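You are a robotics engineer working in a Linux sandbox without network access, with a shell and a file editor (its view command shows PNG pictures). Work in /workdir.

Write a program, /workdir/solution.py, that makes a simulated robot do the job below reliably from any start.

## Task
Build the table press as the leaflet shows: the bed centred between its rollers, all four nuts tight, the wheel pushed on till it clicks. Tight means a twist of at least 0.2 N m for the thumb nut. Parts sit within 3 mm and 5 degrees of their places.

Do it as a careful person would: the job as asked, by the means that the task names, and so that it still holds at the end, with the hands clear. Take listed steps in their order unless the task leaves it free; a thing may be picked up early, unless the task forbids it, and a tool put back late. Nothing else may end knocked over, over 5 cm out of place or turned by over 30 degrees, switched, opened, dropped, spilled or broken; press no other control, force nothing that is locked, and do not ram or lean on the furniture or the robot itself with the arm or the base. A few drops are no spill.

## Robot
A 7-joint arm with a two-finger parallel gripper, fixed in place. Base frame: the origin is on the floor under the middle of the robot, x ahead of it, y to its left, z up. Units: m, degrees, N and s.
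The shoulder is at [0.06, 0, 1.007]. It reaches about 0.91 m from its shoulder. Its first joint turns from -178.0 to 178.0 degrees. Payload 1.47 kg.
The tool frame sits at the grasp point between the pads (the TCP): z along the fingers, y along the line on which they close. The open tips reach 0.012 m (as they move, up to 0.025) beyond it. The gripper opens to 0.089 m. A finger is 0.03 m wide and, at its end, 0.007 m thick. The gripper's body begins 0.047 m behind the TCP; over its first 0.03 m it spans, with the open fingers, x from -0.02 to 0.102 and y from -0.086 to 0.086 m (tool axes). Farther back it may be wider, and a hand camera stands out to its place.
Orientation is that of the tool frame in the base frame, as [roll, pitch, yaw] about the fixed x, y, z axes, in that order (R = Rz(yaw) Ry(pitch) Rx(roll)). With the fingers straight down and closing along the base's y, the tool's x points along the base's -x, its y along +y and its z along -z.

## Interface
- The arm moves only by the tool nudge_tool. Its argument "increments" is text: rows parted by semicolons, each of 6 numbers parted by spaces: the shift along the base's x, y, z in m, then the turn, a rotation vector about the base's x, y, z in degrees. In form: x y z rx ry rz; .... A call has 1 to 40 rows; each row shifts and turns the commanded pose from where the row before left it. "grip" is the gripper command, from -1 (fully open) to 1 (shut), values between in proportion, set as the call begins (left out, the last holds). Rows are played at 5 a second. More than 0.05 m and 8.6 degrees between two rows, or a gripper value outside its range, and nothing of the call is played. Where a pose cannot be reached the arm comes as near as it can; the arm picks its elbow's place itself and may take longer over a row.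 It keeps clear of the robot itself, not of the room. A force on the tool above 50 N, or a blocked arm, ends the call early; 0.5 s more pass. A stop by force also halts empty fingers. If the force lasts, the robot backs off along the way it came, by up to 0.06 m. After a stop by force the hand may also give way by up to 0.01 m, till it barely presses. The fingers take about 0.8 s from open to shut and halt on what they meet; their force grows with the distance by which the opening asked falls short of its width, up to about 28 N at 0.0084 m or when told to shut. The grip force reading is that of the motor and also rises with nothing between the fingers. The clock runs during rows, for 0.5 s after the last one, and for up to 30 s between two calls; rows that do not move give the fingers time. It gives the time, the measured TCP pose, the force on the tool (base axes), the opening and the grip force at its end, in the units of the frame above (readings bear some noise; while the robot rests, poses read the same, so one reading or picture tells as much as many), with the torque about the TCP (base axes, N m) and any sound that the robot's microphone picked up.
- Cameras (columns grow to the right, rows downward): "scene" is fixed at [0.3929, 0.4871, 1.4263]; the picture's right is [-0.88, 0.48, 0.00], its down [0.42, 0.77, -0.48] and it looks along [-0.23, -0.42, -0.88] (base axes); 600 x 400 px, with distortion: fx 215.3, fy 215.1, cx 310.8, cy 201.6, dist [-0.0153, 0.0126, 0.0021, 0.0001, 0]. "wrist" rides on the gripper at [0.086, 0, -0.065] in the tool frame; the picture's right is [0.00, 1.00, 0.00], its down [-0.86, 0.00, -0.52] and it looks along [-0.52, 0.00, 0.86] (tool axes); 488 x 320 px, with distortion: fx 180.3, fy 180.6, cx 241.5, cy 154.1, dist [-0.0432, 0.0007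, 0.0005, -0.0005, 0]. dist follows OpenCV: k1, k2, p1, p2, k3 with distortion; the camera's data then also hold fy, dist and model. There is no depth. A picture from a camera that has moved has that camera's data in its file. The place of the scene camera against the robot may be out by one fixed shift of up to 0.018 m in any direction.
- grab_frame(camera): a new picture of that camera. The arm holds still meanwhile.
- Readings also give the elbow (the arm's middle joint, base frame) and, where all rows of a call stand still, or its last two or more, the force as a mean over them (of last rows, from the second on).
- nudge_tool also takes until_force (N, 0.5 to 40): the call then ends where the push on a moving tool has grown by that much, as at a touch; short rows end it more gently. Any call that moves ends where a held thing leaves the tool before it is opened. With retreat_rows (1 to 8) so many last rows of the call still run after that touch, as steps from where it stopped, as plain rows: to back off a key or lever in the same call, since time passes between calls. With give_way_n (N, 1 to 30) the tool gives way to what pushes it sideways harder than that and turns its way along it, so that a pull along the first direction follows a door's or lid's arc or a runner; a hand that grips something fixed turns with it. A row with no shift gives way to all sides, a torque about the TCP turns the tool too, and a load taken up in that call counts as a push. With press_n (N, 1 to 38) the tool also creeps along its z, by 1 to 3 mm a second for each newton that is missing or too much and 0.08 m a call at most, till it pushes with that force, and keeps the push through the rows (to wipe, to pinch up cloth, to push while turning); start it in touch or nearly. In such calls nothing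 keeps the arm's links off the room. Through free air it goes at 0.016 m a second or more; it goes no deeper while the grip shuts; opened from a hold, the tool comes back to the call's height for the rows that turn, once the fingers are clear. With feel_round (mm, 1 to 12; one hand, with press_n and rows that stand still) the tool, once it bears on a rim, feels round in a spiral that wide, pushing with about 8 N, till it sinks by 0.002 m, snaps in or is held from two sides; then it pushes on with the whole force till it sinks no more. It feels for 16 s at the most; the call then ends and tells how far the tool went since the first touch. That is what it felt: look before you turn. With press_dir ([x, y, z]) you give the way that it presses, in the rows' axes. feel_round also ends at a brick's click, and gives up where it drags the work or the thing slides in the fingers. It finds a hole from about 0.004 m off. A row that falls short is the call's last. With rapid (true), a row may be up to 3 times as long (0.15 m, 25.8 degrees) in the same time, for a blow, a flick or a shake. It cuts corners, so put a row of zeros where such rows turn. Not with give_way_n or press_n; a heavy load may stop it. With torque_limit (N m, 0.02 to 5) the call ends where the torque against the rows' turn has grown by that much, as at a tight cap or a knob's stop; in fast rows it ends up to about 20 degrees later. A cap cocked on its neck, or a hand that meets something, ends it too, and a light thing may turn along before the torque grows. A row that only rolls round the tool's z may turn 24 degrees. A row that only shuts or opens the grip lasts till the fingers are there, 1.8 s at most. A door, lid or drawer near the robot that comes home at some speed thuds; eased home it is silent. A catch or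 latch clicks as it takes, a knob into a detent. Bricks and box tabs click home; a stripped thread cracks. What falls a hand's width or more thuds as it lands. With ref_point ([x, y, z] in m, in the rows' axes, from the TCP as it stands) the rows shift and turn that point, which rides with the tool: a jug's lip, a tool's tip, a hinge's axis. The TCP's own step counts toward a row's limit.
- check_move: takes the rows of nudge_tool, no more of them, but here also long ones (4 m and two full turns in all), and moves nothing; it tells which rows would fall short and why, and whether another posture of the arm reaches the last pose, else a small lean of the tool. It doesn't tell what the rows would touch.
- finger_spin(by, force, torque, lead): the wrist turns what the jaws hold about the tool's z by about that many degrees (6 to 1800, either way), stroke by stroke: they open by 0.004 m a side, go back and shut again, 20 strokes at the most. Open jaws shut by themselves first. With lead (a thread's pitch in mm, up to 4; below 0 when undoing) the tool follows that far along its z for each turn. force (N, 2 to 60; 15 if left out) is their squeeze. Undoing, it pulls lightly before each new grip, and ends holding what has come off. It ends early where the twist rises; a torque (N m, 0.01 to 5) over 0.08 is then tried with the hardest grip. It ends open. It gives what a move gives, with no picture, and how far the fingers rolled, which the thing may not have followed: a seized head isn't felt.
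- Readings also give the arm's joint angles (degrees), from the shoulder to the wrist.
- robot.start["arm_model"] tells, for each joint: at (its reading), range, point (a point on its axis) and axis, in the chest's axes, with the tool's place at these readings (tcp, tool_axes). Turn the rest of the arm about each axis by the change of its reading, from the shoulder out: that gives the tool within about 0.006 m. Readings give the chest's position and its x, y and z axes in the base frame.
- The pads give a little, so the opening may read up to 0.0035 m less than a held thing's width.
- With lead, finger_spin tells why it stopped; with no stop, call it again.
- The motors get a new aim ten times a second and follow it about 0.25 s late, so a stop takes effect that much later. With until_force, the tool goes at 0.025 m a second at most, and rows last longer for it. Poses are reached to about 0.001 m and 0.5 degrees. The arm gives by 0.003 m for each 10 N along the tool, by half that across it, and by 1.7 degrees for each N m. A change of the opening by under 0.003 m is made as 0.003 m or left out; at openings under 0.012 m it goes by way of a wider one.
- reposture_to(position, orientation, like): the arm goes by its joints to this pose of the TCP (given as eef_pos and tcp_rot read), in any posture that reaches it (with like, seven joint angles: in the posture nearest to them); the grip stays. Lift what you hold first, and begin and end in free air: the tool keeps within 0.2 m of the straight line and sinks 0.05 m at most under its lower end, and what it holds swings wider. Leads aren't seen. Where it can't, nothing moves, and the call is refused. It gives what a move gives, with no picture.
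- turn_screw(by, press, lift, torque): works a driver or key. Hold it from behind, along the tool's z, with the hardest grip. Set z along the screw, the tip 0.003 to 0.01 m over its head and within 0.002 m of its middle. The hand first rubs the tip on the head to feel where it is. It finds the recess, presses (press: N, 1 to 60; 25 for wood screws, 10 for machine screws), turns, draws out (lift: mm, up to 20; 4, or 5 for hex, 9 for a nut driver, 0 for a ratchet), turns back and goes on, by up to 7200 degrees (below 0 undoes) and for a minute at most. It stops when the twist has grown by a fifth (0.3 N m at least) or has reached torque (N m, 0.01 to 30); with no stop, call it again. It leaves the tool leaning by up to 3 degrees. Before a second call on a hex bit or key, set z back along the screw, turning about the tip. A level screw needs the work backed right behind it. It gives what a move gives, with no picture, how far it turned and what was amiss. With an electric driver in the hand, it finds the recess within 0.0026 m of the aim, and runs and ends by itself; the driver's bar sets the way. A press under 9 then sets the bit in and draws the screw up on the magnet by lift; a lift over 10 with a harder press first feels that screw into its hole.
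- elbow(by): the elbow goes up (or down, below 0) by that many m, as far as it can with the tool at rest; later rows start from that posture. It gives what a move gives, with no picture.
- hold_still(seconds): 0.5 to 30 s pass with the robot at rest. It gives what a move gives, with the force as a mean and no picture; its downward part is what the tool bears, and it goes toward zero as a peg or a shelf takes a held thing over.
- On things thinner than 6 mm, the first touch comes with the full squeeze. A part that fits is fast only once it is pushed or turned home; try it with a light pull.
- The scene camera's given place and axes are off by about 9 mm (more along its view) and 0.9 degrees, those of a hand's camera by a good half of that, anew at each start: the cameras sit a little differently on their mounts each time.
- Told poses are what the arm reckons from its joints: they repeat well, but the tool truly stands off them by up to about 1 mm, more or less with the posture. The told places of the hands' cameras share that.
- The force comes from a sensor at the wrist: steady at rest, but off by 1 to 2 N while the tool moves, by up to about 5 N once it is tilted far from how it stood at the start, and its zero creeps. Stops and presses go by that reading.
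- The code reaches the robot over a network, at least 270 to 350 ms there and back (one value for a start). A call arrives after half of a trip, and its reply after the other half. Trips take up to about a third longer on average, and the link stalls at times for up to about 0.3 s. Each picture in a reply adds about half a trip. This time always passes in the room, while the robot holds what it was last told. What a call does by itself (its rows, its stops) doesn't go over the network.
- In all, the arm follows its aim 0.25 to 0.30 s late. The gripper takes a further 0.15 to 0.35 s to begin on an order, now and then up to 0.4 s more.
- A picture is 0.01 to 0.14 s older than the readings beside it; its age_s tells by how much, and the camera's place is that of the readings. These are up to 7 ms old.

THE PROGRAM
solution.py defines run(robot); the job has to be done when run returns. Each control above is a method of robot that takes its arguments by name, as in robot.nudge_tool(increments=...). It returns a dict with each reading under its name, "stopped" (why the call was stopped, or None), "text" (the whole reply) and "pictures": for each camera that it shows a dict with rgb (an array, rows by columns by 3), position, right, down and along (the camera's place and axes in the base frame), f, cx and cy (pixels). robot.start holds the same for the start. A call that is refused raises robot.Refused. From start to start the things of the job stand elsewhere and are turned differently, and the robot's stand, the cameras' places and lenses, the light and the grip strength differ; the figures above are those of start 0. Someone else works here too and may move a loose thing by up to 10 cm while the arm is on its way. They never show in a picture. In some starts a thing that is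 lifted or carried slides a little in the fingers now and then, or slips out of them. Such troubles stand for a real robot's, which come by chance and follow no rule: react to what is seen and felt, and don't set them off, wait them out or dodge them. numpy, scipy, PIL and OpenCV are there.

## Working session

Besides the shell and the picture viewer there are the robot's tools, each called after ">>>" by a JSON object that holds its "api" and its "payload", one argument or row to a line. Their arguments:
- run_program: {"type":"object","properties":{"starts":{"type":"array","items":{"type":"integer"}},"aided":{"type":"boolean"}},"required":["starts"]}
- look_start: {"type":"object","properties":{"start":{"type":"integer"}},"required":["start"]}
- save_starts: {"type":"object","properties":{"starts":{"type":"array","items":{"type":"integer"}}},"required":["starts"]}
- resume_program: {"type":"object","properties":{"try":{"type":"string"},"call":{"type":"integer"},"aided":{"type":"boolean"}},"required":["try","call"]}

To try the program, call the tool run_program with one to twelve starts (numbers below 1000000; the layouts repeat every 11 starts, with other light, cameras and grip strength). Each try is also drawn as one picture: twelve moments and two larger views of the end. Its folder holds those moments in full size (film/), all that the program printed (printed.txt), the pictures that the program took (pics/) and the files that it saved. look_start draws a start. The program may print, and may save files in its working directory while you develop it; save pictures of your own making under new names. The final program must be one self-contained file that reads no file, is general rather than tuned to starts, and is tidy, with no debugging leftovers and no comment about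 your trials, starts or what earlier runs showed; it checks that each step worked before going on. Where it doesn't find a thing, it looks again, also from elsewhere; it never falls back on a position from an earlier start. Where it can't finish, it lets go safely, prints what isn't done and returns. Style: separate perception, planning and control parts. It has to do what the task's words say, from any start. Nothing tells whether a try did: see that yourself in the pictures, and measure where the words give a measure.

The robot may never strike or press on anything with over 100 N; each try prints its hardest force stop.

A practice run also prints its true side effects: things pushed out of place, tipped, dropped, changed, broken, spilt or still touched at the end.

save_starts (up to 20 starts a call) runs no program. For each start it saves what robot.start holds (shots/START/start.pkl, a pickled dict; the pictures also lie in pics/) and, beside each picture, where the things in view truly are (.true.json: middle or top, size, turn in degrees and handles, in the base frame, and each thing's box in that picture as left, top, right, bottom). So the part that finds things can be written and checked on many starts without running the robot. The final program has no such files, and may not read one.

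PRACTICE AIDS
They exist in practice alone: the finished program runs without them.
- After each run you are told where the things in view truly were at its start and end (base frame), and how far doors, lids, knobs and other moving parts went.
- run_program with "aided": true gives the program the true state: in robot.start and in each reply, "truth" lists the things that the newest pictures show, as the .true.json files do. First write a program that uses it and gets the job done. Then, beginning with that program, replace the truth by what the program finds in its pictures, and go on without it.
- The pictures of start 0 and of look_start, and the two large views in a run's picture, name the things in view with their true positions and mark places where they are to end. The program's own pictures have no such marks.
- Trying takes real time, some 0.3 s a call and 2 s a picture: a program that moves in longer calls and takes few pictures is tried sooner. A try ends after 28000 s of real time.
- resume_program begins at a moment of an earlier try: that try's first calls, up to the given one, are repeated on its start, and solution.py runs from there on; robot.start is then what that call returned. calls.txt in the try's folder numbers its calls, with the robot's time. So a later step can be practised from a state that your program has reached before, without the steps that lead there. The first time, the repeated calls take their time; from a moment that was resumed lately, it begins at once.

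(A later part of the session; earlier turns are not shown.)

>>> {"api": "run_program", "payload": {
  "starts": [0,1,2,3,4,5,6,7,8,9,10],
  "aided": true
}}

```text
start 0: the program ran to its end; ended at 56 s after 36 calls; force stops 0; side effects: none; picture: runs/009_start0/film.png
truly, at the start (base frame, m): press base middle [0.414, 0.412, 0.805], turned -10.0 degrees; side frame middle [-0.025, 0.656, 0.785], turned 106.0 degrees; side frame middle [0.191, 0.697, 0.793], turned 138.0 degrees; bare roller middle [0.467, 0.104, 0.764], turned 46.0 degrees; felted roller middle [0.523, 0.147, 0.764], turned 46.0 degrees; press bed middle [0.211, 0.566, 0.772], turned -45.0 degrees; bearing block middle [0.39, 0.186, 0.759], turned 180.0 degrees; bridge bar middle [0.042, 0.528, 0.761], turned 25.0 degrees; bearing block middle [0.684, 0.336, 0.751], turned 110.0 degrees; bridge bar middle [0.335, 0.549, 0.761], turned -45.0 degrees; thumb nut middle [0.603, 0.278, 0.755], turned -44.0 degrees; thumb nut middle [0.551, 0.225, 0.755], turned -44.0 degrees; thumb nut middle [0.592, 0.167, 0.755], turned -44.0 degrees; thumb nut middle [0.642, 0.118, 0.755], turned -44.0 degrees; star wheel middle [0.676, 0.203, 0.765], turned -44.0 degrees; roller board middle [0.562, 0.172, 0.747], turned -44.0 degrees
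truly, at the end (base frame, m): press base middle [0.414, 0.412, 0.805], turned -10.0 degrees; side frame middle [-0.025, 0.656, 0.785], turned 106.0 degrees; side frame middle [0.191, 0.697, 0.793], turned 138.0 degrees; bare roller middle [0.467, 0.104, 0.764], turned 46.0 degrees; felted roller middle [0.523, 0.147, 0.764], turned 46.0 degrees; press bed middle [0.211, 0.566, 0.772], turned -45.0 degrees; bearing block middle [0.39, 0.186, 0.759], turned 180.0 degrees; bridge bar middle [0.042, 0.528, 0.761], turned 25.0 degrees; bearing block middle [0.684, 0.336, 0.751], turned 110.0 degrees; bridge bar middle [0.335, 0.549, 0.761], turned -45.0 degrees; thumb nut middle [0.603, 0.278, 0.755], turned -44.0 degrees; thumb nut middle [0.592, 0.167, 0.755], turned -44.0 degrees; thumb nut middle [0.642, 0.118, 0.755], turned -44.0 degrees; star wheel middle [0.676, 0.203, 0.765], turned -44.0 degrees; press leaflet middle [0.566, 0.635, 0.873], turned -45.0 degrees; frame board middle [0.203, 0.575, 0.753], turned -45.0 degrees
3.7 [2.4, -29.2, 13.8, 129.1, 8.0, 69.6, -7.0]
[-1.9, -30.6, 9.9, 139.8, 7.2, 55.7, -6.0]
[12.8, -32.2, 18.7, 139.8, 13.2, 56.4, -10.9]
[26.6, -34.5, 27.7, 139.1, 20.4, 58.5, -16.8]
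[42.3, -37.9, 34.9, 138.6, 26.6, 60.8, -21.7]
[26.7, 2.7, 63.3, 124.4, -6.4, 18.4, 4.5]
[16.1, 2.0, 52.0, 124.4, -3.7, 18.3, 2.7]
[5.8, 1.5, 40.2, 124.6, -2.4, 18.2, 1.7]
[-4.3, 1.4, 28.5, 124.5, -1.5, 18.3, 1.2]
[-13.0, 1.1, 18.1, 124.7, 0.0, 18.2, -0.2]
[11.2, 19.4, 43.7, 100.8, -14.6, 65.5, 10.3]
[2.5, 23.0, 54.6, 100.7, -20.2, 66.6, -46.1]
[-4.0, 28.4, 64.5, 99.9, -27.3, 69.4, -101.5]
[-71.6, 16.8, 120.3, 140.1, -31.2, 26.2, -67.2]
[-89.0, 11.8, 137.6, 141.1, -18.5, 23.5, 13.7]
[-100.9, 10.1, 149.7, 141.2, -11.7, 23.1, 98.5]
[-101.0, -17.3, 146.4, 100.8, 10.2, 65.0, 113.2]
[-102.5, -16.8, 148.2, 101.2, 9.5, 64.4, 53.4]

start 1: the program ran to its end; ended at 57 s after 36 calls; force stops 0; side effects: none; picture: runs/009_start1/film.png
truly, at the start (base frame, m): press base middle [0.382, 0.274, 0.805], turned -133.0 degrees; side frame middle [-0.022, 0.542, 0.785], turned -59.0 degrees; side frame middle [0.182, 0.764, 0.785], turned 34.0 degrees; bare roller middle [0.489, 0.041, 0.764], turned 45.0 degrees; felted roller middle [0.546, 0.083, 0.764], turned 45.0 degrees; press bed middle [0.211, 0.496, 0.772], turned -45.0 degrees; bearing block middle [0.374, 0.084, 0.752], turned 31.0 degrees; bridge bar middle [0.093, 0.377, 0.758], turned -123.0 degrees; bearing block middle [0.692, 0.237, 0.752], turned 66.0 degrees; bridge bar middle [0.354, 0.454, 0.759], turned 154.0 degrees; thumb nut middle [0.625, 0.191, 0.755], turned -168.0 degrees; thumb nut middle [0.59, 0.155, 0.755], turned 62.0 degrees; thumb nut middle [0.615, 0.103, 0.755], turned -45.0 degrees; thumb nut middle [0.665, 0.054, 0.755], turned -45.0 degrees; star wheel middle [0.699, 0.138, 0.765], turned -45.0 degrees; roller board middle [0.585, 0.108, 0.747], turned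 -45.0 degrees
truly, at the end (base frame, m): press base middle [0.382, 0.274, 0.805], turned -133.0 degrees; side frame middle [-0.022, 0.542, 0.785], turned -59.0 degrees; side frame middle [0.182, 0.764, 0.785], turned 34.0 degrees; bare roller middle [0.489, 0.041, 0.764], turned 45.0 degrees; felted roller middle [0.546, 0.083, 0.764], turned 45.0 degrees; press bed middle [0.211, 0.496, 0.772], turned -45.0 degrees; bearing block middle [0.374, 0.084, 0.752], turned 31.0 degrees; bridge bar middle [0.093, 0.377, 0.758], turned -123.0 degrees; bearing block middle [0.692, 0.237, 0.752], turned 66.0 degrees; bridge bar middle [0.354, 0.454, 0.759], turned 154.0 degrees; thumb nut middle [0.625, 0.191, 0.755], turned -168.0 degrees; thumb nut middle [0.59, 0.155, 0.755], turned 62.0 degrees; thumb nut middle [0.615, 0.103, 0.755], turned -45.0 degrees; thumb nut middle [0.665, 0.054, 0.755], turned -45.0 degrees; star wheel middle [0.699, 0.138, 0.765], turned -45.0 degrees; roller board middle [0.585, 0.108, 0.747], turned -45.0 degrees
3.8 [33.9, -28.7, -10.9, 129.1, -6.3, 69.4, 5.8]
[29.0, -31.7, -16.1, 139.9, -11.2, 56.2, 9.3]
[42.1, -30.4, -5.9, 139.9, -4.3, 55.4, 3.5]
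[57.0, -30.3, 2.7, 140.0, 1.9, 55.2, -1.4]
[70.1, -30.8, 12.8, 139.6, 8.7, 56.0, -7.1]
[68.0, 1.4, 22.1, 124.3, -1.5, 18.6, 1.2]
[55.3, 1.3, 12.7, 124.4, 0.5, 18.4, -0.8]
[43.2, 1.2, 2.9, 124.6, 0.5, 18.1, -0.4]
[31.1, 1.2, -7.1, 124.7, 0.1, 18.1, -0.1]
[20.5, 1.1, -15.5, 124.7, 1.1, 18.1, -0.9]
[37.3, -7.7, 3.0, 128.2, 0.6, 59.5, -0.3]
[40.2, -7.6, 0.3, 128.2, 0.0, 59.6, -60.0]
[43.1, -7.7, -2.4, 128.3, -0.5, 59.4, -119.7]
[39.8, -35.5, 0.8, 163.0, 1.0, 27.5, -90.5]
[23.4, -36.8, 19.5, 162.0, 22.7, 29.9, -16.3]
[5.4, -42.6, 37.8, 160.3, 43.7, 36.8, 59.1]
[-27.5, -18.0, 63.3, 127.6, 18.3, 62.0, 105.5]
[-15.5, -13.1, 53.1, 128.0, 12.0, 60.4, 50.1]

start 2: the program ran to its end; ended at 56 s after 36 calls; force stops 0; side effects: none; picture: runs/009_start2/film.png
truly, at the start (base frame, m): press base middle [0.517, 0.425, 0.805], turned 131.0 degrees; side frame middle [0.211, 0.81, 0.785], turned 88.0 degrees; side frame middle [0.083, 0.706, 0.785], turned -164.0 degrees; bare roller middle [0.56, 0.112, 0.764], turned 45.0 degrees; felted roller middle [0.616, 0.154, 0.764], turned 45.0 degrees; press bed middle [0.282, 0.566, 0.772], turned -45.0 degrees; bearing block middle [0.63, 0.375, 0.751], turned -137.0 degrees; bridge bar middle [0.191, 0.428, 0.759], turned -115.0 degrees; bearing block middle [0.798, 0.448, 0.751], turned -42.0 degrees; bridge bar middle [0.413, 0.53, 0.761], turned 160.0 degrees; thumb nut middle [0.698, 0.285, 0.755], turned -45.0 degrees; thumb nut middle [0.645, 0.232, 0.755], turned -45.0 degrees; thumb nut middle [0.676, 0.16, 0.755], turned 129.0 degrees; thumb nut middle [0.735, 0.125, 0.755], turned -45.0 degrees; star wheel middle [0.77, 0.209, 0.765], turned -45.0 degrees
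truly, at the end (base frame, m): press base middle [0.517, 0.425, 0.805], turned 131.0 degrees; side frame middle [0.211, 0.81, 0.785], turned 88.0 degrees; side frame middle [0.083, 0.706, 0.785], turned -164.0 degrees; bare roller middle [0.56, 0.112, 0.764], turned 45.0 degrees; felted roller middle [0.616, 0.154, 0.764], turned 45.0 degrees; press bed middle [0.282, 0.566, 0.772], turned -45.0 degrees; bearing block middle [0.63, 0.375, 0.751], turned -137.0 degrees; bridge bar middle [0.191, 0.428, 0.759], turned -115.0 degrees; bearing block middle [0.798, 0.448, 0.751], turned -42.0 degrees; bridge bar middle [0.413, 0.53, 0.761], turned 160.0 degrees; thumb nut middle [0.698, 0.285, 0.755], turned -45.0 degrees; thumb nut middle [0.645, 0.232, 0.755], turned -45.0 degrees; thumb nut middle [0.676, 0.16, 0.755], turned 129.0 degrees; thumb nut middle [0.735, 0.125, 0.755], turned -45.0 degrees; star wheel middle [0.77, 0.209, 0.765], turned -45.0 degrees; press leaflet middle [0.614, 0.63, 0.873], turned -43.0 degrees
3.5 [2.6, -29.1, 13.7, 128.9, 7.9, 69.6, -6.8]
[-1.7, -30.7, 9.8, 139.9, 7.2, 55.6, -6.0]
[13.1, -32.0, 18.5, 139.6, 13.3, 56.6, -11.0]
[26.6, -34.6, 27.9, 139.2, 20.3, 58.4, -16.7]
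[42.3, -37.4, 34.5, 138.5, 26.8, 60.9, -22.2]
[26.8, 2.7, 63.4, 124.5, -6.2, 18.3, 4.4]
[16.1, 2.0, 52.0, 124.4, -3.3, 18.4, 2.4]
[5.9, 1.6, 40.2, 124.5, -3.2, 18.3, 2.6]
[-4.3, 1.4, 28.5, 124.5, -1.2, 18.2, 0.9]
[-13.0, 1.1, 18.0, 124.6, -0.2, 18.2, 0.2]
[17.7, 36.7, 37.2, 75.4, -21.9, 75.2, 11.8]
[12.6, 39.8, 46.0, 75.0, -28.2, 76.7, -44.6]
[7.3, 44.1, 56.3, 74.7, -36.1, 79.3, -100.9]
[-24.3, 16.1, 68.7, 123.6, -30.8, 28.2, -68.0]
[-7.7, 9.3, 51.0, 124.6, -15.3, 25.0, 11.0]
[6.2, 7.2, 37.0, 124.8, -10.1, 24.7, 97.5]
[21.6, 35.0, 30.6, 75.8, -17.4, 73.8, 129.7]
[15.5, 38.0, 41.0, 75.2, -24.5, 75.8, 73.2]

start 3: the program ran to its end; ended at 53 s after 36 calls; force stops 0; side effects: none; picture: runs/009_start3/film.png
truly, at the start (base frame, m): press base middle [0.495, 0.33, 0.805], turned 47.0 degrees; side frame middle [0.157, 0.702, 0.785], turned -58.0 degrees; side frame middle [0.31, 0.682, 0.792], turned -69.0 degrees; bare roller middle [0.56, 0.041, 0.764], turned 45.0 degrees; felted roller middle [0.616, 0.083, 0.764], turned 45.0 degrees; press bed middle [0.267, 0.482, 0.772], turned -47.0 degrees; bearing block middle [0.593, 0.253, 0.751], turned 135.0 degrees; bridge bar middle [0.321, 0.327, 0.748], turned -44.0 degrees; bearing block middle [0.76, 0.279, 0.751], turned -118.0 degrees; bridge bar middle [0.419, 0.483, 0.761], turned 135.0 degrees; thumb nut middle [0.685, 0.217, 0.755], turned 50.0 degrees; thumb nut middle [0.645, 0.161, 0.755], turned -45.0 degrees; thumb nut middle [0.686, 0.103, 0.755], turned -45.0 degrees; thumb nut middle [0.735, 0.054, 0.755], turned -45.0 degrees; star wheel middle [0.77, 0.138, 0.765], turned -45.0 degrees; frame board middle [0.259, 0.49, 0.753], turned -47.0 degrees
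truly, at the end (base frame, m): press base middle [0.495, 0.33, 0.805], turned 47.0 degrees; side frame middle [0.157, 0.702, 0.785], turned -58.0 degrees; side frame middle [0.31, 0.682, 0.792], turned -69.0 degrees; bare roller middle [0.56, 0.041, 0.764], turned 45.0 degrees; felted roller middle [0.616, 0.083, 0.764], turned 45.0 degrees; press bed middle [0.267, 0.482, 0.772], turned -47.0 degrees; bearing block middle [0.593, 0.253, 0.751], turned 135.0 degrees; bridge bar middle [0.321, 0.327, 0.748], turned -44.0 degrees; bearing block middle [0.76, 0.279, 0.751], turned -118.0 degrees; bridge bar middle [0.419, 0.483, 0.761], turned 135.0 degrees; star wheel middle [0.77, 0.138, 0.765], turned -45.0 degrees; press leaflet middle [0.612, 0.573, 0.873], turned -44.0 degrees; roller board middle [0.655, 0.108, 0.747], turned -45.0 degrees; frame board middle [0.259, 0.49, 0.753], turned -47.0 degrees
3.1 [2.3, -28.9, 13.8, 128.8, 7.9, 69.9, -6.9]
[-1.9, -30.7, 10.1, 139.8, 7.1, 55.8, -5.8]
[12.8, -31.9, 18.8, 139.4, 13.2, 56.7, -10.7]
[26.4, -34.4, 28.0, 138.9, 20.5, 58.7, -16.4]
[42.2, -37.7, 34.9, 138.5, 26.9, 61.0, -21.8]
[25.8, 2.8, 64.4, 124.2, -6.2, 18.8, 4.7]
[14.9, 1.9, 53.2, 124.4, -4.5, 18.5, 3.4]
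[4.6, 1.6, 41.5, 124.4, -2.4, 18.6, 1.9]
[-5.4, 1.4, 29.6, 124.5, -1.3, 18.1, 0.9]
[-14.0, 1.1, 19.2, 124.5, -1.1, 18.4, 0.9]
[3.6, 19.0, 38.7, 100.0, -13.0, 65.6, 9.2]
[-3.0, 21.3, 46.7, 99.8, -16.8, 66.3, -48.5]
[-11.8, 25.9, 58.4, 99.5, -23.4, 68.0, -104.2]
[-23.2, -16.1, 60.9, 139.7, 31.3, 25.9, -113.0]
[-38.7, -29.1, 74.0, 137.3, 52.2, 34.9, -37.3]
[-38.9, -29.7, 74.2, 137.3, 52.7, 35.1, 52.7]
[-83.7, -40.3, 102.5, 97.9, 40.5, 75.9, 93.7]
[-88.0, -31.4, 112.6, 99.1, 30.5, 70.6, 39.4]

start 4: the program ran to its end; ended at 52 s after 36 calls; force stops 0; side effects: none; picture: runs/009_start4/film.png
truly, at the start (base frame, m): press base middle [0.47, 0.348, 0.805], turned -122.0 degrees; side frame middle [0.029, 0.584, 0.785], turned -11.0 degrees; side frame middle [0.073, 0.696, 0.785], turned 47.0 degrees; bare roller middle [0.524, 0.076, 0.764], turned 45.0 degrees; felted roller middle [0.581, 0.119, 0.764], turned 45.0 degrees; press bed middle [0.247, 0.531, 0.772], turned -45.0 degrees; bearing block middle [0.582, 0.271, 0.759], turned -131.0 degrees; bridge bar middle [0.264, 0.407, 0.761], turned -45.0 degrees; bearing block middle [0.824, 0.332, 0.751], turned 110.0 degrees; bridge bar middle [0.392, 0.486, 0.758], turned 120.0 degrees; thumb nut middle [0.663, 0.25, 0.755], turned -45.0 degrees; thumb nut middle [0.61, 0.197, 0.755], turned -45.0 degrees; thumb nut middle [0.651, 0.139, 0.755], turned -45.0 degrees; thumb nut middle [0.7, 0.089, 0.755], turned -45.0 degrees; star wheel middle [0.735, 0.173, 0.765], turned -45.0 degrees
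truly, at the end (base frame, m): press base middle [0.47, 0.348, 0.805], turned -122.0 degrees; side frame middle [0.029, 0.584, 0.785], turned -11.0 degrees; side frame middle [0.073, 0.696, 0.785], turned 47.0 degrees; bare roller middle [0.524, 0.076, 0.764], turned 45.0 degrees; felted roller middle [0.581, 0.119, 0.764], turned 45.0 degrees; press bed middle [0.247, 0.531, 0.772], turned -45.0 degrees; bearing block middle [0.582, 0.271, 0.759], turned -131.0 degrees; bridge bar middle [0.264, 0.407, 0.761], turned -45.0 degrees; bearing block middle [0.824, 0.332, 0.751], turned 110.0 degrees; bridge bar middle [0.392, 0.486, 0.758], turned 120.0 degrees; thumb nut middle [0.663, 0.25, 0.755], turned -45.0 degrees; thumb nut middle [0.61, 0.197, 0.755], turned -45.0 degrees; thumb nut middle [0.651, 0.139, 0.755], turned -45.0 degrees; thumb nut middle [0.7, 0.089, 0.755], turned -45.0 degrees; star wheel middle [0.735, 0.173, 0.765], turned -45.0 degrees; press leaflet middle [0.639, 0.558, 0.873], turned -45.0 degrees
4.2 [2.3, -29.1, 13.8, 128.9, 8.1, 69.7, -7.3]
[-2.1, -30.8, 10.2, 139.8, 7.2, 55.6, -6.0]
[12.5, -32.2, 19.1, 139.6, 13.2, 56.6, -10.5]
[27.5, -34.2, 27.2, 139.1, 19.5, 58.2, -15.8]
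[42.0, -37.9, 34.9, 138.7, 27.3, 61.0, -22.3]
[26.0, 3.0, 64.1, 124.2, -6.8, 18.8, 4.8]
[15.0, 2.2, 53.1, 124.3, -3.6, 18.4, 2.5]
[4.7, 1.7, 41.4, 124.5, -2.5, 18.2, 1.6]
[-5.5, 1.4, 29.5, 124.5, -1.2, 18.1, 0.9]
[-14.0, 1.3, 19.1, 124.5, -0.4, 18.3, 0.1]
[4.6, 17.2, 40.2, 102.5, -12.1, 64.7, 8.4]
[-3.6, 20.0, 50.3, 102.3, -16.9, 65.5, -48.3]
[-10.4, 24.3, 59.6, 101.6, -22.9, 67.4, -104.5]
[-20.5, -19.2, 61.5, 140.8, 36.1, 27.2, -116.2]
[-31.2, -27.9, 70.6, 139.0, 49.6, 33.5, -35.2]
[-31.1, -27.9, 70.6, 139.2, 50.0, 33.2, 54.4]
[-79.1, -37.3, 103.2, 100.3, 37.6, 73.9, 94.9]
[-84.4, -28.3, 113.7, 101.2, 27.7, 69.2, 41.2]

start 5: the program ran to its end; ended at 57 s after 36 calls; force stops 0; side effects: none; picture: runs/009_start5/film.png
truly, at the start (base frame, m): press base middle [0.454, 0.394, 0.805], turned -142.0 degrees; side frame middle [0.037, 0.673, 0.789], turned -176.0 degrees; side frame middle [0.217, 0.778, 0.791], turned 115.0 degrees; bare roller middle [0.489, 0.112, 0.764], turned 45.0 degrees; felted roller middle [0.546, 0.154, 0.764], turned 45.0 degrees; press bed middle [0.194, 0.564, 0.772], turned -44.0 degrees; bearing block middle [0.639, 0.046, 0.759], turned 128.0 degrees; bridge bar middle [0.214, 0.441, 0.761], turned -44.0 degrees; bearing block middle [0.731, 0.366, 0.751], turned -137.0 degrees; bridge bar middle [0.34, 0.532, 0.76], turned 6.0 degrees; thumb nut middle [0.621, 0.267, 0.755], turned 75.0 degrees; thumb nut middle [0.574, 0.232, 0.755], turned -45.0 degrees; thumb nut middle [0.615, 0.174, 0.755], turned -45.0 degrees; thumb nut middle [0.665, 0.125, 0.755], turned -45.0 degrees; star wheel middle [0.699, 0.209, 0.765], turned -45.0 degrees
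truly, at the end (base frame, m): press base middle [0.454, 0.394, 0.805], turned -142.0 degrees; side frame middle [0.037, 0.673, 0.789], turned -176.0 degrees; side frame middle [0.217, 0.778, 0.791], turned 115.0 degrees; bare roller middle [0.489, 0.112, 0.764], turned 45.0 degrees; felted roller middle [0.546, 0.154, 0.764], turned 45.0 degrees; press bed middle [0.194, 0.564, 0.772], turned -44.0 degrees; bridge bar middle [0.214, 0.441, 0.761], turned -44.0 degrees; bearing block middle [0.731, 0.366, 0.751], turned -137.0 degrees; bridge bar middle [0.34, 0.532, 0.76], turned 6.0 degrees; thumb nut middle [0.574, 0.232, 0.755], turned -45.0 degrees; press leaflet middle [0.555, 0.621, 0.873], turned -45.0 degrees; roller board middle [0.585, 0.179, 0.747], turned -45.0 degrees; frame board middle [0.185, 0.572, 0.753], turned -44.0 degrees
3.5 [2.7, -29.3, 13.6, 129.2, 7.9, 69.3, -6.9]
[-1.6, -30.8, 9.6, 139.9, 7.2, 55.7, -6.1]
[13.0, -32.1, 18.5, 139.8, 13.1, 56.3, -10.8]
[26.7, -34.6, 27.6, 139.3, 20.6, 58.4, -16.8]
[42.4, -37.6, 34.5, 138.6, 26.8, 61.0, -22.1]
[26.9, 2.9, 63.2, 124.3, -6.2, 18.4, 4.4]
[15.9, 2.0, 52.1, 124.6, -3.6, 18.2, 2.5]
[5.6, 1.6, 40.4, 124.4, -2.9, 18.6, 2.3]
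[-4.5, 1.5, 28.6, 124.3, -1.5, 18.4, 1.2]
[-13.2, 1.3, 18.3, 124.4, 0.2, 18.4, -0.5]
[10.2, 22.1, 40.9, 97.0, -15.4, 66.6, 10.4]
[2.1, 25.7, 51.8, 96.7, -21.4, 68.1, -45.8]
[-5.4, 31.4, 62.9, 96.2, -29.3, 70.8, -100.7]
[-71.9, 13.0, 116.5, 137.9, -26.0, 24.8, -70.9]
[-85.7, 9.3, 130.3, 138.4, -16.1, 23.4, 11.9]
[-96.8, 7.7, 141.5, 138.6, -11.5, 22.8, 98.7]
[-104.0, -21.1, 143.6, 97.0, 13.6, 66.4, 110.9]
[-108.9, -19.9, 149.6, 97.2, 10.8, 66.0, 52.5]

start 6: the program ran to its end; ended at 54 s after 36 calls; force stops 0; side effects: none; picture: runs/009_start6/film.png
truly, at the start (base frame, m): press base middle [0.376, 0.379, 0.805], turned 9.0 degrees; side frame middle [0.039, 0.698, 0.785], turned -37.0 degrees; side frame middle [0.163, 0.767, 0.79], turned 7.0 degrees; bare roller middle [0.454, 0.076, 0.764], turned 45.0 degrees; felted roller middle [0.51, 0.119, 0.764], turned 45.0 degrees; press bed middle [0.176, 0.531, 0.772], turned -45.0 degrees; bearing block middle [0.484, 0.287, 0.752], turned 102.0 degrees; bridge bar middle [0.146, 0.343, 0.761], turned -31.0 degrees; bearing block middle [0.655, 0.335, 0.751], turned -96.0 degrees; bridge bar middle [0.3, 0.513, 0.761], turned -45.0 degrees; thumb nut middle [0.592, 0.25, 0.755], turned -45.0 degrees; thumb nut middle [0.531, 0.203, 0.755], turned 42.0 degrees; thumb nut middle [0.58, 0.139, 0.755], turned -45.0 degrees; thumb nut middle [0.629, 0.089, 0.755], turned -45.0 degrees; star wheel middle [0.655, 0.178, 0.765], turned 69.0 degrees; press leaflet middle [0.538, 0.583, 0.873], turned -44.0 degrees
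truly, at the end (base frame, m): press base middle [0.376, 0.379, 0.805], turned 9.0 degrees; side frame middle [0.039, 0.698, 0.785], turned -37.0 degrees; side frame middle [0.163, 0.767, 0.79], turned 7.0 degrees; bare roller middle [0.454, 0.076, 0.764], turned 45.0 degrees; felted roller middle [0.51, 0.119, 0.764], turned 45.0 degrees; press bed middle [0.176, 0.531, 0.772], turned -45.0 degrees; bearing block middle [0.484, 0.287, 0.752], turned 102.0 degrees; bridge bar middle [0.146, 0.343, 0.761], turned -31.0 degrees; bearing block middle [0.655, 0.335, 0.751], turned -96.0 degrees; bridge bar middle [0.3, 0.513, 0.761], turned -45.0 degrees; thumb nut middle [0.592, 0.25, 0.755], turned -45.0 degrees; thumb nut middle [0.531, 0.203, 0.755], turned 42.0 degrees; thumb nut middle [0.58, 0.139, 0.755], turned -45.0 degrees; thumb nut middle [0.629, 0.089, 0.755], turned -45.0 degrees; star wheel middle [0.655, 0.178, 0.765], turned 69.0 degrees; press leaflet middle [0.538, 0.583, 0.873], turned -44.0 degrees
3.7 [35.0, -28.9, -11.9, 129.0, -6.8, 69.5, 6.0]
[28.4, -31.3, -15.5, 139.6, -11.0, 56.4, 9.0]
[43.3, -30.4, -6.9, 139.9, -5.0, 55.5, 4.2]
[56.4, -30.4, 3.1, 140.1, 1.8, 55.2, -1.4]
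[71.1, -30.8, 11.7, 139.7, 8.1, 55.9, -6.7]
[69.2, 1.5, 20.8, 124.2, -1.0, 18.7, 0.8]
[56.6, 1.2, 11.5, 124.5, -0.2, 18.2, 0.3]
[44.3, 1.3, 1.7, 124.2, -0.4, 18.7, 0.4]
[32.1, 1.2, -8.0, 124.4, 1.1, 18.6, -0.9]
[21.5, 1.1, -16.4, 124.6, 0.8, 18.4, -0.7]
[41.6, 5.3, 9.0, 113.5, -1.1, 61.1, 1.1]
[38.4, 5.3, 12.2, 113.6, -1.2, 61.1, -59.1]
[35.3, 5.6, 15.5, 113.2, -1.7, 61.5, -118.7]
[38.1, -19.3, 12.9, 150.8, 9.5, 23.4, -97.0]
[21.7, -21.2, 30.1, 150.1, 22.9, 24.8, -16.8]
[3.4, -26.8, 48.4, 148.5, 39.6, 29.7, 61.4]
[-63.8, -15.7, 108.6, 112.3, 16.4, 63.7, 107.9]
[-71.2, -11.4, 117.9, 112.9, 11.2, 62.3, 51.7]

start 7: the program ran to its end; ended at 54 s after 36 calls; force stops 0; side effects: none; picture: runs/009_start7/film.png
truly, at the start (base frame, m): press base middle [0.372, 0.358, 0.805], turned 41.0 degrees; side frame middle [-0.052, 0.589, 0.785], turned -101.0 degrees; side frame middle [0.131, 0.833, 0.785], turned 124.0 degrees; bare roller middle [0.437, 0.082, 0.764], turned 44.0 degrees; felted roller middle [0.495, 0.124, 0.764], turned 44.0 degrees; press bed middle [0.176, 0.531, 0.772], turned -45.0 degrees; bearing block middle [0.52, 0.25, 0.759], turned -3.0 degrees; bridge bar middle [0.142, 0.315, 0.748], turned -126.0 degrees; bearing block middle [0.709, 0.357, 0.751], turned -56.0 degrees; bridge bar middle [0.329, 0.528, 0.761], turned 120.0 degrees; thumb nut middle [0.578, 0.253, 0.755], turned -46.0 degrees; thumb nut middle [0.527, 0.177, 0.755], turned 56.0 degrees; thumb nut middle [0.582, 0.132, 0.755], turned 43.0 degrees; thumb nut middle [0.613, 0.092, 0.755], turned -46.0 degrees; star wheel middle [0.649, 0.176, 0.765], turned -46.0 degrees; frame board middle [0.167, 0.54, 0.753], turned -45.0 degrees
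truly, at the end (base frame, m): press base middle [0.372, 0.358, 0.805], turned 41.0 degrees; side frame middle [-0.052, 0.589, 0.785], turned -101.0 degrees; side frame middle [0.131, 0.833, 0.785], turned 124.0 degrees; bare roller middle [0.437, 0.082, 0.764], turned 44.0 degrees; felted roller middle [0.495, 0.124, 0.764], turned 44.0 degrees; press bed middle [0.176, 0.531, 0.772], turned -45.0 degrees; bearing block middle [0.52, 0.25, 0.759], turned -3.0 degrees; bridge bar middle [0.142, 0.315, 0.748], turned -126.0 degrees; bearing block middle [0.709, 0.357, 0.751], turned -56.0 degrees; bridge bar middle [0.329, 0.528, 0.761], turned 120.0 degrees; thumb nut middle [0.578, 0.253, 0.755], turned -46.0 degrees; thumb nut middle [0.527, 0.177, 0.755], turned 56.0 degrees; thumb nut middle [0.582, 0.132, 0.755], turned 43.0 degrees; thumb nut middle [0.613, 0.092, 0.755], turned -46.0 degrees; star wheel middle [0.649, 0.176, 0.765], turned -46.0 degrees; press leaflet middle [0.526, 0.572, 0.873], turned -44.0 degrees
2.8 [2.1, -29.2, 14.0, 129.1, 8.2, 69.5, -7.0]
[-2.3, -30.6, 10.4, 139.8, 7.2, 55.6, -5.9]
[12.4, -32.0, 18.9, 139.6, 13.3, 56.8, -10.8]
[27.5, -34.2, 27.0, 139.3, 19.8, 58.2, -16.2]
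[41.9, -38.3, 35.0, 138.9, 27.4, 60.9, -22.1]
[25.8, 3.0, 64.3, 124.3, -7.4, 18.6, 5.3]
[15.0, 2.2, 53.2, 124.3, -4.6, 18.4, 3.3]
[4.6, 1.7, 41.4, 124.4, -2.2, 18.4, 1.5]
[-5.6, 1.4, 29.6, 124.4, -0.3, 18.4, -0.1]
[-14.1, 1.3, 19.1, 124.4, -0.1, 18.5, -0.2]
[5.2, 3.1, 44.3, 117.2, -2.3, 60.7, 1.6]
[4.3, 2.9, 45.3, 117.5, -2.3, 60.6, -58.3]
[3.3, 3.0, 46.4, 117.4, -2.4, 60.6, -118.0]
[9.4, -29.1, 41.5, 152.2, 38.6, 29.7, -118.1]
[-6.9, -38.9, 55.9, 150.0, 54.9, 39.1, -39.1]
[-7.7, -39.5, 56.6, 150.0, 55.7, 39.4, 50.4]
[-10.2, 4.3, 60.5, 117.3, -4.4, 60.8, 123.6]
[-12.1, 4.4, 62.4, 117.3, -4.6, 60.7, 63.8]

start 8: the program ran to its end; ended at 52 s after 36 calls; force stops 0; side effects: none; picture: runs/009_start8/film.png
truly, at the start (base frame, m): press base middle [0.499, 0.431, 0.805], turned -134.0 degrees; side frame middle [0.037, 0.66, 0.785], turned -124.0 degrees; side frame middle [0.189, 0.656, 0.793], turned 98.0 degrees; bare roller middle [0.548, 0.118, 0.764], turned 44.0 degrees; felted roller middle [0.605, 0.16, 0.764], turned 44.0 degrees; press bed middle [0.28, 0.561, 0.772], turned -46.0 degrees; bearing block middle [0.637, 0.021, 0.759], turned -70.0 degrees; bridge bar middle [0.285, 0.403, 0.761], turned 124.0 degrees; bearing block middle [0.774, 0.407, 0.751], turned -5.0 degrees; bridge bar middle [0.403, 0.541, 0.761], turned -46.0 degrees; thumb nut middle [0.688, 0.29, 0.755], turned -46.0 degrees; thumb nut middle [0.635, 0.237, 0.755], turned -46.0 degrees; thumb nut middle [0.675, 0.179, 0.755], turned -46.0 degrees; thumb nut middle [0.724, 0.129, 0.755], turned -46.0 degrees; star wheel middle [0.759, 0.212, 0.765], turned -46.0 degrees
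truly, at the end (base frame, m): press base middle [0.499, 0.431, 0.805], turned -134.0 degrees; side frame middle [0.037, 0.66, 0.785], turned -124.0 degrees; side frame middle [0.189, 0.656, 0.793], turned 98.0 degrees; bare roller middle [0.548, 0.118, 0.764], turned 44.0 degrees; felted roller middle [0.605, 0.16, 0.764], turned 44.0 degrees; press bed middle [0.28, 0.561, 0.772], turned -46.0 degrees; bearing block middle [0.637, 0.021, 0.759], turned -70.0 degrees; bridge bar middle [0.285, 0.403, 0.761], turned 124.0 degrees; bearing block middle [0.774, 0.407, 0.751], turned -5.0 degrees; bridge bar middle [0.403, 0.541, 0.761], turned -46.0 degrees; thumb nut middle [0.688, 0.29, 0.755], turned -46.0 degrees; thumb nut middle [0.635, 0.237, 0.755], turned -46.0 degrees; thumb nut middle [0.675, 0.179, 0.755], turned -46.0 degrees; thumb nut middle [0.724, 0.129, 0.755], turned -46.0 degrees; star wheel middle [0.759, 0.212, 0.765], turned -46.0 degrees; press leaflet middle [0.621, 0.627, 0.873], turned -43.0 degrees
3.5 [2.2, -29.2, 13.9, 129.1, 8.1, 69.6, -7.3]
[-2.1, -30.8, 10.1, 140.0, 7.4, 55.5, -6.3]
[12.5, -31.9, 18.8, 139.4, 13.5, 56.8, -10.9]
[27.4, -34.3, 27.3, 139.2, 19.5, 58.2, -15.8]
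[41.8, -38.1, 35.2, 138.8, 27.1, 60.8, -22.2]
[25.6, 3.2, 64.6, 124.2, -7.1, 18.7, 5.1]
[14.6, 2.2, 53.5, 124.3, -4.6, 18.6, 3.2]
[4.4, 1.6, 41.7, 124.4, -2.3, 18.6, 1.8]
[-5.8, 1.5, 29.9, 124.4, -1.1, 18.4, 0.7]
[-14.4, 1.3, 19.4, 124.4, -0.2, 18.5, 0.1]
[17.3, 35.0, 38.5, 78.8, -21.7, 73.9, 12.5]
[10.7, 38.7, 49.4, 78.6, -29.1, 75.8, -43.6]
[6.3, 42.7, 58.0, 78.4, -36.0, 78.2, -100.1]
[-27.7, 15.2, 73.4, 125.4, -29.8, 27.8, -68.8]
[-11.0, 7.7, 55.7, 126.5, -13.8, 24.8, 9.8]
[2.0, 5.7, 42.6, 127.0, -8.8, 23.9, 96.7]
[19.9, 33.8, 34.7, 79.2, -19.4, 73.2, 131.2]
[13.2, 36.8, 45.1, 79.0, -26.1, 74.6, 74.6]

start 9: the program ran to its end; ended at 51 s after 36 calls; force stops 0; side effects: none; picture: runs/009_start9/film.png
truly, at the start (base frame, m): press base middle [0.44, 0.444, 0.805], turned -145.0 degrees; side frame middle [0.1, 0.587, 0.793], turned -39.0 degrees; side frame middle [0.107, 0.747, 0.785], turned 109.0 degrees; bare roller middle [0.513, 0.142, 0.764], turned 48.0 degrees; felted roller middle [0.568, 0.188, 0.764], turned 48.0 degrees; press bed middle [0.247, 0.602, 0.772], turned -45.0 degrees; bearing block middle [0.44, 0.266, 0.751], turned -115.0 degrees; bridge bar middle [0.213, 0.44, 0.761], turned 146.0 degrees; bearing block middle [0.643, 0.383, 0.759], turned -146.0 degrees; bridge bar middle [0.37, 0.584, 0.761], turned -45.0 degrees; thumb nut middle [0.642, 0.323, 0.755], turned -42.0 degrees; thumb nut middle [0.592, 0.267, 0.755], turned -42.0 degrees; thumb nut middle [0.636, 0.212, 0.755], turned -42.0 degrees; thumb nut middle [0.688, 0.165, 0.755], turned -42.0 degrees; star wheel middle [0.718, 0.251, 0.765], turned -42.0 degrees; roller board middle [0.605, 0.215, 0.747], turned -42.0 degrees
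truly, at the end (base frame, m): press base middle [0.44, 0.444, 0.805], turned -145.0 degrees; side frame middle [0.1, 0.587, 0.793], turned -39.0 degrees; side frame middle [0.107, 0.747, 0.785], turned 109.0 degrees; bare roller middle [0.513, 0.142, 0.764], turned 48.0 degrees; felted roller middle [0.568, 0.188, 0.764], turned 48.0 degrees; press bed middle [0.247, 0.602, 0.772], turned -45.0 degrees; bearing block middle [0.44, 0.266, 0.751], turned -115.0 degrees; bridge bar middle [0.213, 0.44, 0.761], turned 146.0 degrees; bridge bar middle [0.37, 0.584, 0.761], turned -45.0 degrees; thumb nut middle [0.592, 0.267, 0.755], turned -42.0 degrees; thumb nut middle [0.636, 0.212, 0.755], turned -42.0 degrees; thumb nut middle [0.688, 0.165, 0.755], turned -42.0 degrees; star wheel middle [0.718, 0.251, 0.765], turned -42.0 degrees; press leaflet middle [0.613, 0.62, 0.873], turned -44.0 degrees; frame board middle [0.238, 0.61, 0.753], turned -45.0 degrees; roller board middle [0.605, 0.215, 0.747], turned -42.0 degrees
3.5 [2.0, -29.0, 14.1, 128.9, 8.1, 69.7, -7.4]
[-2.3, -30.9, 10.3, 139.9, 7.5, 55.7, -6.2]
[12.4, -32.1, 19.1, 139.7, 13.4, 56.4, -11.1]
[27.4, -34.2, 27.1, 139.1, 19.8, 58.3, -16.3]
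[41.8, -38.0, 35.3, 138.6, 26.9, 60.9, -22.0]
[25.7, 3.3, 64.4, 124.2, -6.7, 18.7, 4.6]
[14.6, 2.3, 53.4, 124.3, -4.0, 18.5, 2.8]
[4.4, 1.8, 41.7, 124.3, -2.2, 18.5, 1.7]
[-5.8, 1.5, 29.8, 124.3, -1.9, 18.6, 1.4]
[-14.3, 1.3, 19.4, 124.3, -0.8, 18.6, 0.7]
[16.8, 29.1, 41.9, 88.4, -20.2, 70.5, 12.6]
[9.5, 33.0, 52.7, 88.2, -26.9, 72.5, -43.4]
[3.4, 38.8, 63.4, 87.8, -35.4, 75.5, -98.5]
[-45.9, 11.6, 95.3, 132.8, -25.5, 24.7, -71.4]
[-57.7, 4.0, 106.9, 133.3, -8.5, 22.8, 6.2]
[-63.4, 2.5, 112.9, 133.0, -5.4, 23.3, 94.2]
[-89.6, -33.9, 125.4, 88.1, 28.6, 72.9, 102.4]
[-96.6, -29.5, 136.4, 88.5, 21.0, 70.6, 47.0]

start 10: the program ran to its end; ended at 53 s after 36 calls; force stops 0; side effects: none; picture: runs/009_start10/film.png
truly, at the start (base frame, m): press base middle [0.463, 0.319, 0.805], turned -44.0 degrees; side frame middle [0.256, 0.622, 0.793], turned -23.0 degrees; side frame middle [0.102, 0.634, 0.785], turned 144.0 degrees; bare roller middle [0.524, 0.006, 0.764], turned 45.0 degrees; felted roller middle [0.581, 0.048, 0.764], turned 45.0 degrees; press bed middle [0.241, 0.448, 0.772], turned -42.0 degrees; bearing block middle [0.565, 0.171, 0.759], turned -45.0 degrees; bridge bar middle [0.266, 0.293, 0.761], turned -58.0 degrees; bearing block middle [0.834, 0.162, 0.751], turned -149.0 degrees; bridge bar middle [0.406, 0.492, 0.761], turned -147.0 degrees; thumb nut middle [0.663, 0.179, 0.755], turned -45.0 degrees; thumb nut middle [0.61, 0.126, 0.755], turned -45.0 degrees; thumb nut middle [0.651, 0.068, 0.755], turned -45.0 degrees; thumb nut middle [0.719, 0.015, 0.755], turned -16.0 degrees; star wheel middle [0.735, 0.103, 0.765], turned -45.0 degrees; roller board middle [0.62, 0.073, 0.747], turned -45.0 degrees
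truly, at the end (base frame, m): press base middle [0.463, 0.319, 0.805], turned -44.0 degrees; side frame middle [0.256, 0.622, 0.793], turned -23.0 degrees; side frame middle [0.102, 0.634, 0.785], turned 144.0 degrees; bare roller middle [0.524, 0.006, 0.764], turned 45.0 degrees; felted roller middle [0.581, 0.048, 0.764], turned 45.0 degrees; press bed middle [0.241, 0.448, 0.772], turned -42.0 degrees; bearing block middle [0.565, 0.171, 0.759], turned -45.0 degrees; bridge bar middle [0.266, 0.293, 0.761], turned -58.0 degrees; bearing block middle [0.834, 0.162, 0.751], turned -149.0 degrees; bridge bar middle [0.406, 0.492, 0.761], turned -147.0 degrees; thumb nut middle [0.663, 0.179, 0.755], turned -45.0 degrees; thumb nut middle [0.61, 0.126, 0.755], turned -45.0 degrees; thumb nut middle [0.651, 0.068, 0.755], turned -45.0 degrees; thumb nut middle [0.719, 0.015, 0.755], turned -16.0 degrees; star wheel middle [0.735, 0.103, 0.765], turned -45.0 degrees; press leaflet middle [0.571, 0.543, 0.873], turned -47.0 degrees
3.5 [2.2, -29.2, 13.9, 129.0, 8.2, 69.7, -7.3]
[-2.3, -30.7, 10.2, 139.8, 7.3, 55.7, -6.0]
[12.5, -32.1, 19.2, 139.6, 13.1, 56.6, -10.8]
[27.5, -34.0, 26.8, 139.0, 19.8, 58.4, -16.4]
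[42.0, -37.8, 34.9, 138.6, 27.0, 60.8, -22.0]
[26.0, 3.1, 64.1, 124.2, -7.1, 18.7, 5.2]
[15.0, 2.2, 53.1, 124.2, -3.5, 18.7, 2.4]
[4.8, 1.6, 41.3, 124.4, -2.1, 18.5, 1.4]
[-5.5, 1.4, 29.4, 124.5, -0.2, 18.4, -0.3]
[-14.0, 1.3, 19.0, 124.4, -0.3, 18.6, 0.1]
[1.9, 11.7, 39.1, 108.4, -8.1, 62.7, 5.9]
[-3.1, 12.7, 44.9, 108.3, -9.9, 63.0, -53.1]
[-11.7, 14.9, 54.7, 108.4, -13.6, 63.5, -110.4]
[-10.8, -21.5, 50.4, 145.2, 35.1, 27.3, -115.8]
[-24.5, -29.6, 62.7, 143.5, 49.9, 33.6, -35.8]
[-24.3, -29.5, 62.7, 143.6, 49.4, 33.3, 54.7]
[-74.8, -31.9, 100.5, 106.6, 33.2, 70.2, 96.9]
[-80.9, -22.2, 111.3, 107.3, 22.5, 66.1, 43.8]
```

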